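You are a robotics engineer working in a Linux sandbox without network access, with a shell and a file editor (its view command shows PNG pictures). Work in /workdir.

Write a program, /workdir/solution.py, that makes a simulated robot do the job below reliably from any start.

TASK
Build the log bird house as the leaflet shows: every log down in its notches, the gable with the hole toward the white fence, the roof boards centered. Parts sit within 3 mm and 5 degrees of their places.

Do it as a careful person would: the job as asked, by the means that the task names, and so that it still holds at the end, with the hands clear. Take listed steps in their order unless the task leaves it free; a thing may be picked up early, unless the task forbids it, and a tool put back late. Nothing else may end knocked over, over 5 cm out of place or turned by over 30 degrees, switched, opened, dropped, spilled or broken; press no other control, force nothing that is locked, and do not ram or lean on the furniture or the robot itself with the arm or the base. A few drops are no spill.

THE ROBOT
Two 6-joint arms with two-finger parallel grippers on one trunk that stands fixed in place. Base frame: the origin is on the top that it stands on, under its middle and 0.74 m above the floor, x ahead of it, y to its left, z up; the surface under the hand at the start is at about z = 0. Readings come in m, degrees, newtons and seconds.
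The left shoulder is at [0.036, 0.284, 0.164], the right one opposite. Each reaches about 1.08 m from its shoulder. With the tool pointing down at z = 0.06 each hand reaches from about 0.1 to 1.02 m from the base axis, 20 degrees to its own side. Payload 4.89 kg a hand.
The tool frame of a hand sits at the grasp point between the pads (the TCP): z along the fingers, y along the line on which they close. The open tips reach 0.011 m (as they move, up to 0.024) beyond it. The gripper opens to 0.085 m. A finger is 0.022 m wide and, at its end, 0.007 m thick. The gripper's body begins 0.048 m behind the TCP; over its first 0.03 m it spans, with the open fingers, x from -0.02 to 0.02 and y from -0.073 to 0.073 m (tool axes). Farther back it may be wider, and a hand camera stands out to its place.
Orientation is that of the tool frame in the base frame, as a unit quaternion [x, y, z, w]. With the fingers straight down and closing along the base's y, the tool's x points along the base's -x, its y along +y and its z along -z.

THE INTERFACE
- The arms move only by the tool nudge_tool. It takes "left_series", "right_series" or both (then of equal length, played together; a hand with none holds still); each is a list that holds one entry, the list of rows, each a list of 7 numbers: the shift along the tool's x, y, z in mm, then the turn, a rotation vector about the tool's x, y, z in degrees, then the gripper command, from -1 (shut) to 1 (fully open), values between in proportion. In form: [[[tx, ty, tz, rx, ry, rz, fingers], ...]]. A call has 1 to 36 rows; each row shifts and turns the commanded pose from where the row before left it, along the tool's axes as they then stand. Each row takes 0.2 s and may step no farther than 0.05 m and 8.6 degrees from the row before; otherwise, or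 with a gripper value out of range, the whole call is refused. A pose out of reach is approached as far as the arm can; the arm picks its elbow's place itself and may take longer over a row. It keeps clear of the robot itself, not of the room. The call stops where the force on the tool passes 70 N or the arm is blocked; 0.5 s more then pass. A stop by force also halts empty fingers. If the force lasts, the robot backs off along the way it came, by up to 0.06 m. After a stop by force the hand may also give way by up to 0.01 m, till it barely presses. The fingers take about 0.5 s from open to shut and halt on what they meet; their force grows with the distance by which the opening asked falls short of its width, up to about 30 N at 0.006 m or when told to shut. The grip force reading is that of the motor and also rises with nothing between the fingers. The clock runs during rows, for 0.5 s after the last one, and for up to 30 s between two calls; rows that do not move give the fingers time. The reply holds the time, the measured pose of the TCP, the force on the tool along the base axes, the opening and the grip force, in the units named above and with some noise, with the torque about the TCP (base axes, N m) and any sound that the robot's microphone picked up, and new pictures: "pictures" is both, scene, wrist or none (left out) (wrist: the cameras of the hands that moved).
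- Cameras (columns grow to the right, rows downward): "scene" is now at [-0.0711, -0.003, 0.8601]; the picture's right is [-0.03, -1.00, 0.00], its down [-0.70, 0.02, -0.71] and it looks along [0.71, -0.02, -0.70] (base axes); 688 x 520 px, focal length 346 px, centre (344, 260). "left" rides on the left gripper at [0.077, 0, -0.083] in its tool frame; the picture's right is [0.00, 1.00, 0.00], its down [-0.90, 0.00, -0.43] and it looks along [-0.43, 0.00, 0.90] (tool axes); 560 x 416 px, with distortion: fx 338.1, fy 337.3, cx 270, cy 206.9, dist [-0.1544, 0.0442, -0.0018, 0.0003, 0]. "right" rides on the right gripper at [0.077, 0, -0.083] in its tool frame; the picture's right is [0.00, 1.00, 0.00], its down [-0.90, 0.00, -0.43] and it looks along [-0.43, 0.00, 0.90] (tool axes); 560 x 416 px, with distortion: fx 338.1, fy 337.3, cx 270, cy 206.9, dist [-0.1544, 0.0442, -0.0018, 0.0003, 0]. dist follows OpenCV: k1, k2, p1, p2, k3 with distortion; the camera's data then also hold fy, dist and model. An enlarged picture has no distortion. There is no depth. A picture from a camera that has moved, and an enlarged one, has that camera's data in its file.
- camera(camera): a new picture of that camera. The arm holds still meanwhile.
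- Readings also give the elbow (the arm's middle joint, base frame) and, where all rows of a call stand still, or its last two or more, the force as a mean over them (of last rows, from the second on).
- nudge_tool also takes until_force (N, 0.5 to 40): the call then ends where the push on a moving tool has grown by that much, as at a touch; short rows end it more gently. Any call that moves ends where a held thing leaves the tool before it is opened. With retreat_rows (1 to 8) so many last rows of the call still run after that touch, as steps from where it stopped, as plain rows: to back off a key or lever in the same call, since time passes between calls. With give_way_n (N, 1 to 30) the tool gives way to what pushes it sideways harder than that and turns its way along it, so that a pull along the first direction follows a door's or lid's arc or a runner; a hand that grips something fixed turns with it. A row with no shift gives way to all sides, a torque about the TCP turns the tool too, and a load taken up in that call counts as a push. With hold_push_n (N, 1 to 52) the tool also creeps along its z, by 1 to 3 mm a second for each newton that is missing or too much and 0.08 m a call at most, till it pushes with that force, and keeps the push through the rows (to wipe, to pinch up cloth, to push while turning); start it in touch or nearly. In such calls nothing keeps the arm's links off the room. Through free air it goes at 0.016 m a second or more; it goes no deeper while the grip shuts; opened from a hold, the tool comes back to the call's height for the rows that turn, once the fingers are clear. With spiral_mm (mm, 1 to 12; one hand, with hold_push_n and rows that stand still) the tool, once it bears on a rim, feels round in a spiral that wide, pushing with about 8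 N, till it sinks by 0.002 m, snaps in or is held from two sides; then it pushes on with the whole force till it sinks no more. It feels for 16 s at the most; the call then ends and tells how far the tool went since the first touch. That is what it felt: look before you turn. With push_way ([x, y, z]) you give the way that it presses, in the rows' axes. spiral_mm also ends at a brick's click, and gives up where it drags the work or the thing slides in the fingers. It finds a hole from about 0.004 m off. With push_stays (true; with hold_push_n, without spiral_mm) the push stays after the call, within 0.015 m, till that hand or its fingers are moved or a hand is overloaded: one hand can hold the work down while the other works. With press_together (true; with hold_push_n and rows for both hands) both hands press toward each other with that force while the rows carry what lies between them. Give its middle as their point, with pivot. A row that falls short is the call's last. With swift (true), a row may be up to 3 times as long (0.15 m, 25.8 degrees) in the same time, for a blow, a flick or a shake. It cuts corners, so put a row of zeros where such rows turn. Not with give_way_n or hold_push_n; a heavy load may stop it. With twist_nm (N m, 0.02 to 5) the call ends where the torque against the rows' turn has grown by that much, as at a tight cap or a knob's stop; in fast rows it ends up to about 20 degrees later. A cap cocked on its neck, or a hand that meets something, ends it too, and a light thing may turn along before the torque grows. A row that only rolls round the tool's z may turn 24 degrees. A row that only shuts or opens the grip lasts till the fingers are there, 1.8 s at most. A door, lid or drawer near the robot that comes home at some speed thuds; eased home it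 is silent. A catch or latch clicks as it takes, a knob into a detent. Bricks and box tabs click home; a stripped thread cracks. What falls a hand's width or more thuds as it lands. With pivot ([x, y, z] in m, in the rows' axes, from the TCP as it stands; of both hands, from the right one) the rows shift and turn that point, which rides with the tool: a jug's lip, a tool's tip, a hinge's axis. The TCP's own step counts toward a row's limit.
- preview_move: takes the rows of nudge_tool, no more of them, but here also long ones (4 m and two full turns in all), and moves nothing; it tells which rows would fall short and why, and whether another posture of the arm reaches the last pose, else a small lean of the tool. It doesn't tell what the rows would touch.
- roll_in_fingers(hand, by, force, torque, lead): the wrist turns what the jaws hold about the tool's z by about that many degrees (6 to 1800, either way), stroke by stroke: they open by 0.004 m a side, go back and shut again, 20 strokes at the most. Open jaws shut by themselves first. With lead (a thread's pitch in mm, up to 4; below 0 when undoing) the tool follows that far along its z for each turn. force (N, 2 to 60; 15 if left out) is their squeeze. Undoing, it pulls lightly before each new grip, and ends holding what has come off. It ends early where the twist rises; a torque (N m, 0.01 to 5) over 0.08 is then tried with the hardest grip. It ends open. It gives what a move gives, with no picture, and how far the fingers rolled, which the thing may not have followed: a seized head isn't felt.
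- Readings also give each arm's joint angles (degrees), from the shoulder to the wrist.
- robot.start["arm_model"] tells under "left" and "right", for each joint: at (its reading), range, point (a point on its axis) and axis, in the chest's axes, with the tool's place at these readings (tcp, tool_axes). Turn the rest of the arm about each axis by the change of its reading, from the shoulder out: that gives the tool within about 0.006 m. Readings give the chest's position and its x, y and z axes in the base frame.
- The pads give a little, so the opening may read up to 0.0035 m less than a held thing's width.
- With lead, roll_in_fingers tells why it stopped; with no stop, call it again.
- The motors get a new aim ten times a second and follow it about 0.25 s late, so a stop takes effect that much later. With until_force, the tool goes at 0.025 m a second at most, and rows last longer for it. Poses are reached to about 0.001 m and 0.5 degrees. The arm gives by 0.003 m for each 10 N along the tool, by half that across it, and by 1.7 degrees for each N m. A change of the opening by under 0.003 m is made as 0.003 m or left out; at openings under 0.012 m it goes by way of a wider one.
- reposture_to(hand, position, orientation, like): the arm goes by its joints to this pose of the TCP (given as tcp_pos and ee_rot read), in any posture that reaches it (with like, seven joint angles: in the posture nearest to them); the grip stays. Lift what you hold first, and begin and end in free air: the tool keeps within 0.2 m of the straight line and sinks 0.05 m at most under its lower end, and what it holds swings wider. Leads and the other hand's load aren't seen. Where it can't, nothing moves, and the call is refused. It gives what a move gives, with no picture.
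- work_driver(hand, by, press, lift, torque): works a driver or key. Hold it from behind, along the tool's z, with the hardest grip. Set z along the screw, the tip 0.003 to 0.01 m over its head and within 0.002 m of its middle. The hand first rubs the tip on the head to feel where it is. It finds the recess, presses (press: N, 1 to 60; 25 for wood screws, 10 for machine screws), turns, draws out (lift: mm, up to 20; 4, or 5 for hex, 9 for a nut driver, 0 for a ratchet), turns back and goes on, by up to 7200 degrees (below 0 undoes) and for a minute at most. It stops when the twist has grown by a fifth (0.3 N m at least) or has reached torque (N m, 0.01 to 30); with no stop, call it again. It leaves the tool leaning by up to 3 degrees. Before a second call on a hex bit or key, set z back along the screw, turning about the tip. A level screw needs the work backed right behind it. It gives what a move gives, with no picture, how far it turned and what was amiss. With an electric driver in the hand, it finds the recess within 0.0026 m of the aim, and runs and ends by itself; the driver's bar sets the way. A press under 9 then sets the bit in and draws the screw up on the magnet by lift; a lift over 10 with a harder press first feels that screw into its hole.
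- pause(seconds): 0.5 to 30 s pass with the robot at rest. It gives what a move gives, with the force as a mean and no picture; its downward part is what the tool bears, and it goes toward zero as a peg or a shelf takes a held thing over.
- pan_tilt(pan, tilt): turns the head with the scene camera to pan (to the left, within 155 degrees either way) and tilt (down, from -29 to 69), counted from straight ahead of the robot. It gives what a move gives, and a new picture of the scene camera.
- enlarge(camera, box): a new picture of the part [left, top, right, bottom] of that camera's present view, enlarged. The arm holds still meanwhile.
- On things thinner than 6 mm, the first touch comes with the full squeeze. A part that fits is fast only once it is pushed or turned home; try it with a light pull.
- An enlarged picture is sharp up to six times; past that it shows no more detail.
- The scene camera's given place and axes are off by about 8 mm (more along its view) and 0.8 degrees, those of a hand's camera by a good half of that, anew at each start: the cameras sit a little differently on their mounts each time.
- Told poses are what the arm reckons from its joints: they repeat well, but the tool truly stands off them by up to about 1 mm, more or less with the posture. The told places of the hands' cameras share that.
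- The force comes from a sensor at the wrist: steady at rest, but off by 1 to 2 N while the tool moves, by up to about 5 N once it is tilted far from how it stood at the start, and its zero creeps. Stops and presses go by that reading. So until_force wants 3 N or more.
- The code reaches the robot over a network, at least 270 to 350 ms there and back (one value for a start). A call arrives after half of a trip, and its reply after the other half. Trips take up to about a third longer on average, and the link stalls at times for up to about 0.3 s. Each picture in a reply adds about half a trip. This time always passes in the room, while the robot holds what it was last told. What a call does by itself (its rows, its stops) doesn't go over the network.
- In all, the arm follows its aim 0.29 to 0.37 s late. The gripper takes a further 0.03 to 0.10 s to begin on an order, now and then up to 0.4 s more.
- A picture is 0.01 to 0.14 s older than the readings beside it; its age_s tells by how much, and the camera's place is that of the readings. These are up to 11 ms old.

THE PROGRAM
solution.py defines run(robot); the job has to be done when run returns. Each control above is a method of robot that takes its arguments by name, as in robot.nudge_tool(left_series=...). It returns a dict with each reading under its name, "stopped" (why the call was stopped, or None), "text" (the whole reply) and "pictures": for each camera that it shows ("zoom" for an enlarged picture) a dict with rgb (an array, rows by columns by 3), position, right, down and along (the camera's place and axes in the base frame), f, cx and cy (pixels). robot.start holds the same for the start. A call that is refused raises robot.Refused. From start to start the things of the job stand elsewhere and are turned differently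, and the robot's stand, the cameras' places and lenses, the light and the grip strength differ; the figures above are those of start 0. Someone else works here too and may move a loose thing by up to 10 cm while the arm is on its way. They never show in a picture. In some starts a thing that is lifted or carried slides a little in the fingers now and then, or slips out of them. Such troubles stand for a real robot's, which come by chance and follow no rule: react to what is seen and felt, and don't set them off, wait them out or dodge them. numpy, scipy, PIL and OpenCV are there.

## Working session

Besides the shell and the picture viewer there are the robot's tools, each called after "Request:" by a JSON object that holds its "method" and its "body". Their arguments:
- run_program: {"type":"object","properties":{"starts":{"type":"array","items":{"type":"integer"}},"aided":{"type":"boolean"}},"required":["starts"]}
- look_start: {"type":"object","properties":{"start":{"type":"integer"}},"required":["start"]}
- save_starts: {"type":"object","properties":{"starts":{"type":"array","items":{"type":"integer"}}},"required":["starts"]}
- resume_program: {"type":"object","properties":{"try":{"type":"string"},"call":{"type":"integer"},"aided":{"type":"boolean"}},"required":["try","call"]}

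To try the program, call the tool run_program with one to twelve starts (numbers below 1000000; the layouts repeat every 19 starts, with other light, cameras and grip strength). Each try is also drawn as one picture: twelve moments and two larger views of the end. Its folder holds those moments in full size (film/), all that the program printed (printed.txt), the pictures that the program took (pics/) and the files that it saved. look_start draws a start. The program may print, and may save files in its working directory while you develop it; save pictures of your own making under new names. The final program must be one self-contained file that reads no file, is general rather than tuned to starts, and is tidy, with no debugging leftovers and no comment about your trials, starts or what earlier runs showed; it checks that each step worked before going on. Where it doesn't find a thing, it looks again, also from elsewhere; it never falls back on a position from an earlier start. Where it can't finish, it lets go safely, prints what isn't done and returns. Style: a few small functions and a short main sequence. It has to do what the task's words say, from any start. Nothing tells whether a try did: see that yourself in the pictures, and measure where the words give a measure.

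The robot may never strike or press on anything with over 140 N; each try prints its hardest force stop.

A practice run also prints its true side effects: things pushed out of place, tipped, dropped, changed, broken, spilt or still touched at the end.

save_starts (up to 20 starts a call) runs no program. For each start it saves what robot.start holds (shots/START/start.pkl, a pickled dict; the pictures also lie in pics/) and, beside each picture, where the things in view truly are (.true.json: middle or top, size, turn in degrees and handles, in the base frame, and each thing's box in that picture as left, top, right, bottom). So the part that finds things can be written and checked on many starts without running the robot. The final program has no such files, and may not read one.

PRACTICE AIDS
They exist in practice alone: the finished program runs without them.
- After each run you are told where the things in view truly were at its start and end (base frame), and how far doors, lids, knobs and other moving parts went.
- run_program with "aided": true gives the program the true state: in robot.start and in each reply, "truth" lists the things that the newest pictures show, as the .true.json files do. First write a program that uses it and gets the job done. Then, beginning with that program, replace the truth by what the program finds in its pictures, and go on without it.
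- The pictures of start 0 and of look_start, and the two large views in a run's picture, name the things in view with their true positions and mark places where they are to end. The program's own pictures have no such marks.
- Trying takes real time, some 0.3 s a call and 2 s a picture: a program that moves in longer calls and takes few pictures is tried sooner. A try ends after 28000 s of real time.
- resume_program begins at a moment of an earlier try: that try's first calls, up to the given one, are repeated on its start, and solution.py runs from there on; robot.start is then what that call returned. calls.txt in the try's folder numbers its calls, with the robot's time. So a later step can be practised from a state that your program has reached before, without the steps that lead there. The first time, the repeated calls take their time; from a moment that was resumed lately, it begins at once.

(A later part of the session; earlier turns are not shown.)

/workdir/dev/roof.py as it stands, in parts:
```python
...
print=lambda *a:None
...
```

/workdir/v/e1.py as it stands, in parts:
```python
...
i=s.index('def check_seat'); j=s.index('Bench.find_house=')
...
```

View /workdir/v/a.png

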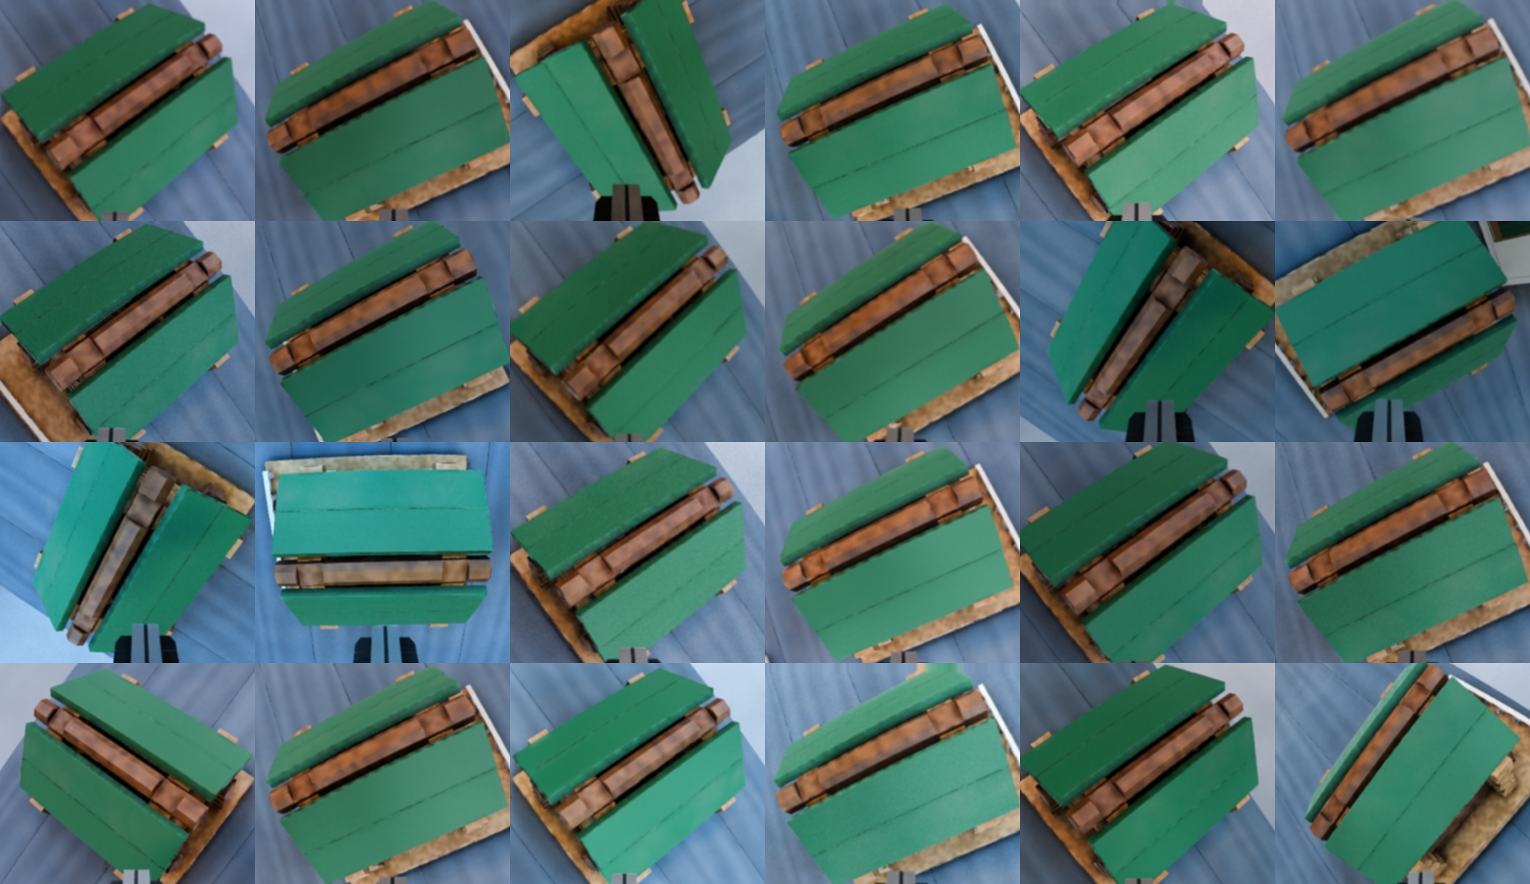

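```bash
cd /workdir; head -5 dev/roof2.py; python3 dev/roof2.py 030_start7618 030_start7611 2>&1 | tail -12; python3 - <<'EOF'
import numpy as np
# how much of 7611's 2.3 mm can be the rounding of the floor's turn to whole degrees
line=[l for l in open('/workdir/v/t030.txt') if l.startswith('7611')][0]
items=[i.split() for i in line.split(':')[1].split(';')]
P={'s':[(x,0,z) for x in(60,-60) for z in(33,55,77)],'l':[(0,y,z) for y in(45,-45) for z in(44,66,88)]+[(0,0,146)],'E':[(60,0,118.5)],'P':[(-60,0,118.5)]}
for yaw in (91.5,92,92.5):
    a=np.radians(yaw-90); R=np.array([[np.cos(a),-np.sin(a)],[np.sin(a),np.cos(a)]])
    d=[min(np.linalg.norm(np.r_[R.T@[float(x)-827,float(y)+93]+(17.5,0),float(z)]-p) for p in P[k]) for k,x,y,z,t in items[1:]]
    print(yaw,np.round(d,1))
EOF
grep -c "" solution.py; grep -n "open(\|pickle\|import os\|truth\|#D" solution.py
```

```text
# boards measured against the ridge log (same height, same length) in the last three close views; +x = away from the robot
exec(open('/workdir/dev/roof.py').read().split('for run in sys.argv')[0])
allv=[]
for run in sys.argv[1:]:
    n=int(run.split('start')[1]); fs=sorted(glob.glob(f'/workdir/runs/{run}/pics/*_[lr]*.png'),key=lambda f:int(f.split('/')[-1].split('_')[0]))
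030_start7618 3 ridge-floor 0.1 boards-ridge [-0.5  0.3 -0.2  0.7] doubt [0.1 0.2 0.2 0.2 0.2] per view [-0.8  0.1 -0.5  0.9] [-0.2  0.8 -0.   1. ] [-0.3  0.2  0.1  0.8]
030_start7611 3 ridge-floor 0.2 boards-ridge [ 0.  -0.6  0.1 -0.7] doubt [0.1 0.2 0.2 0.1 0.1] per view [-0.  -0.5  0.1 -0.7] [ 0.2 -0.5  0.1 -0.5] [-0.1 -1.  -0.  -1. ]
[-0.2 -0.2 -0.1  0. ] [0.3 0.5 0.2 0.7]
91.5 [0.5 1.5 0.5 0.5 0.5 0.5 0.8 1.4 0.9 1.4 0.8 1.4 0.7 1.6 1.9]
92 [0.8 1.6 0.7 0.7 0.8 0.7 1.2 1.  1.1 1.  1.2 1.1 0.8 1.7 2.3]
92.5 [1.4 2.  1.  1.  1.4 1.  1.7 0.6 1.5 0.6 1.7 0.9 0.9 1.8 2.8]
1811
```

View /workdir/runs/030_start7611/film.png

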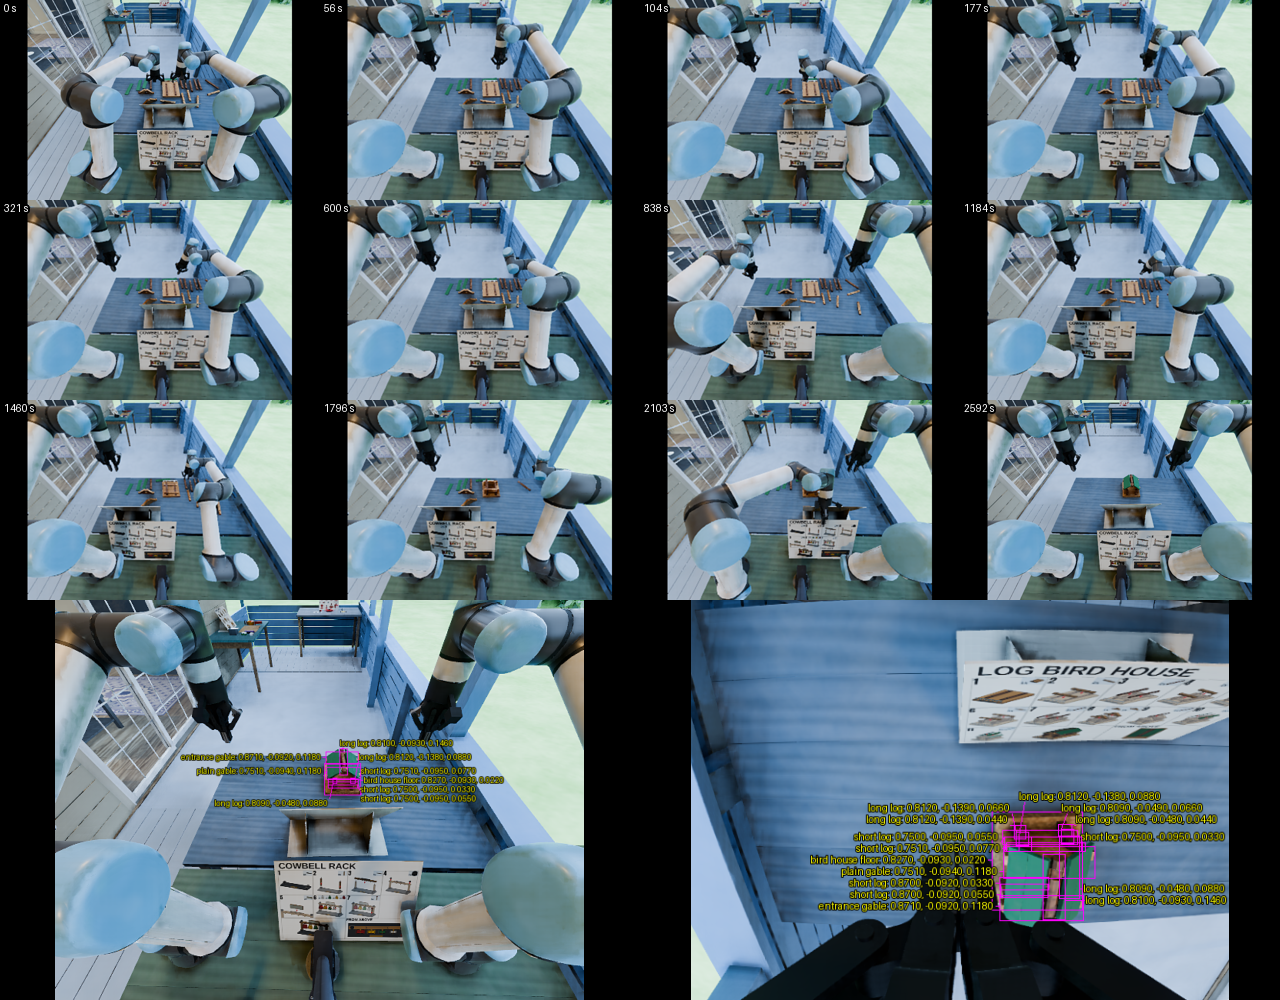

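View /workdir/runs/030_start7618/film.png

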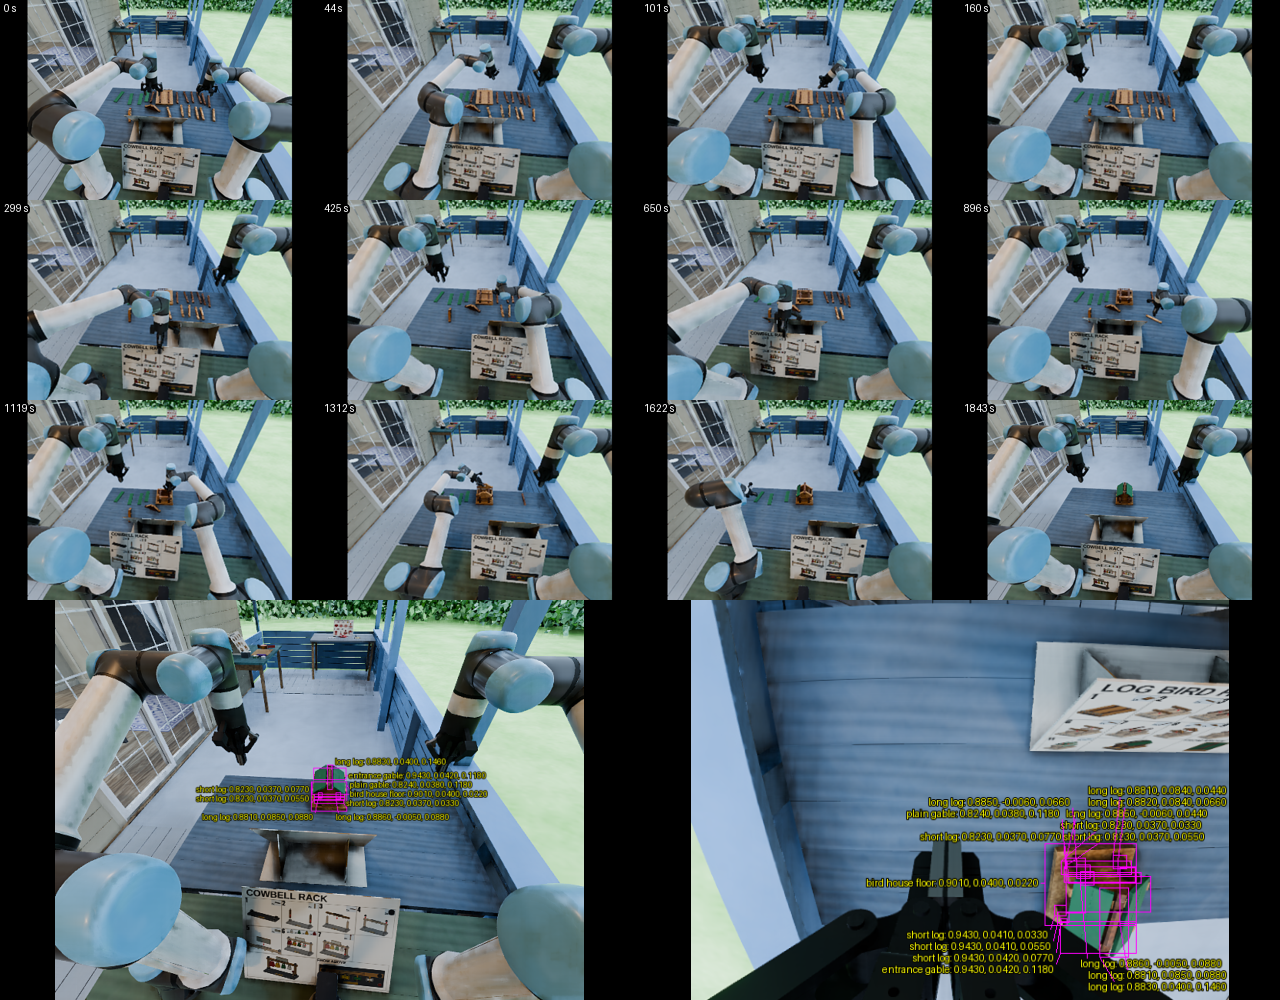

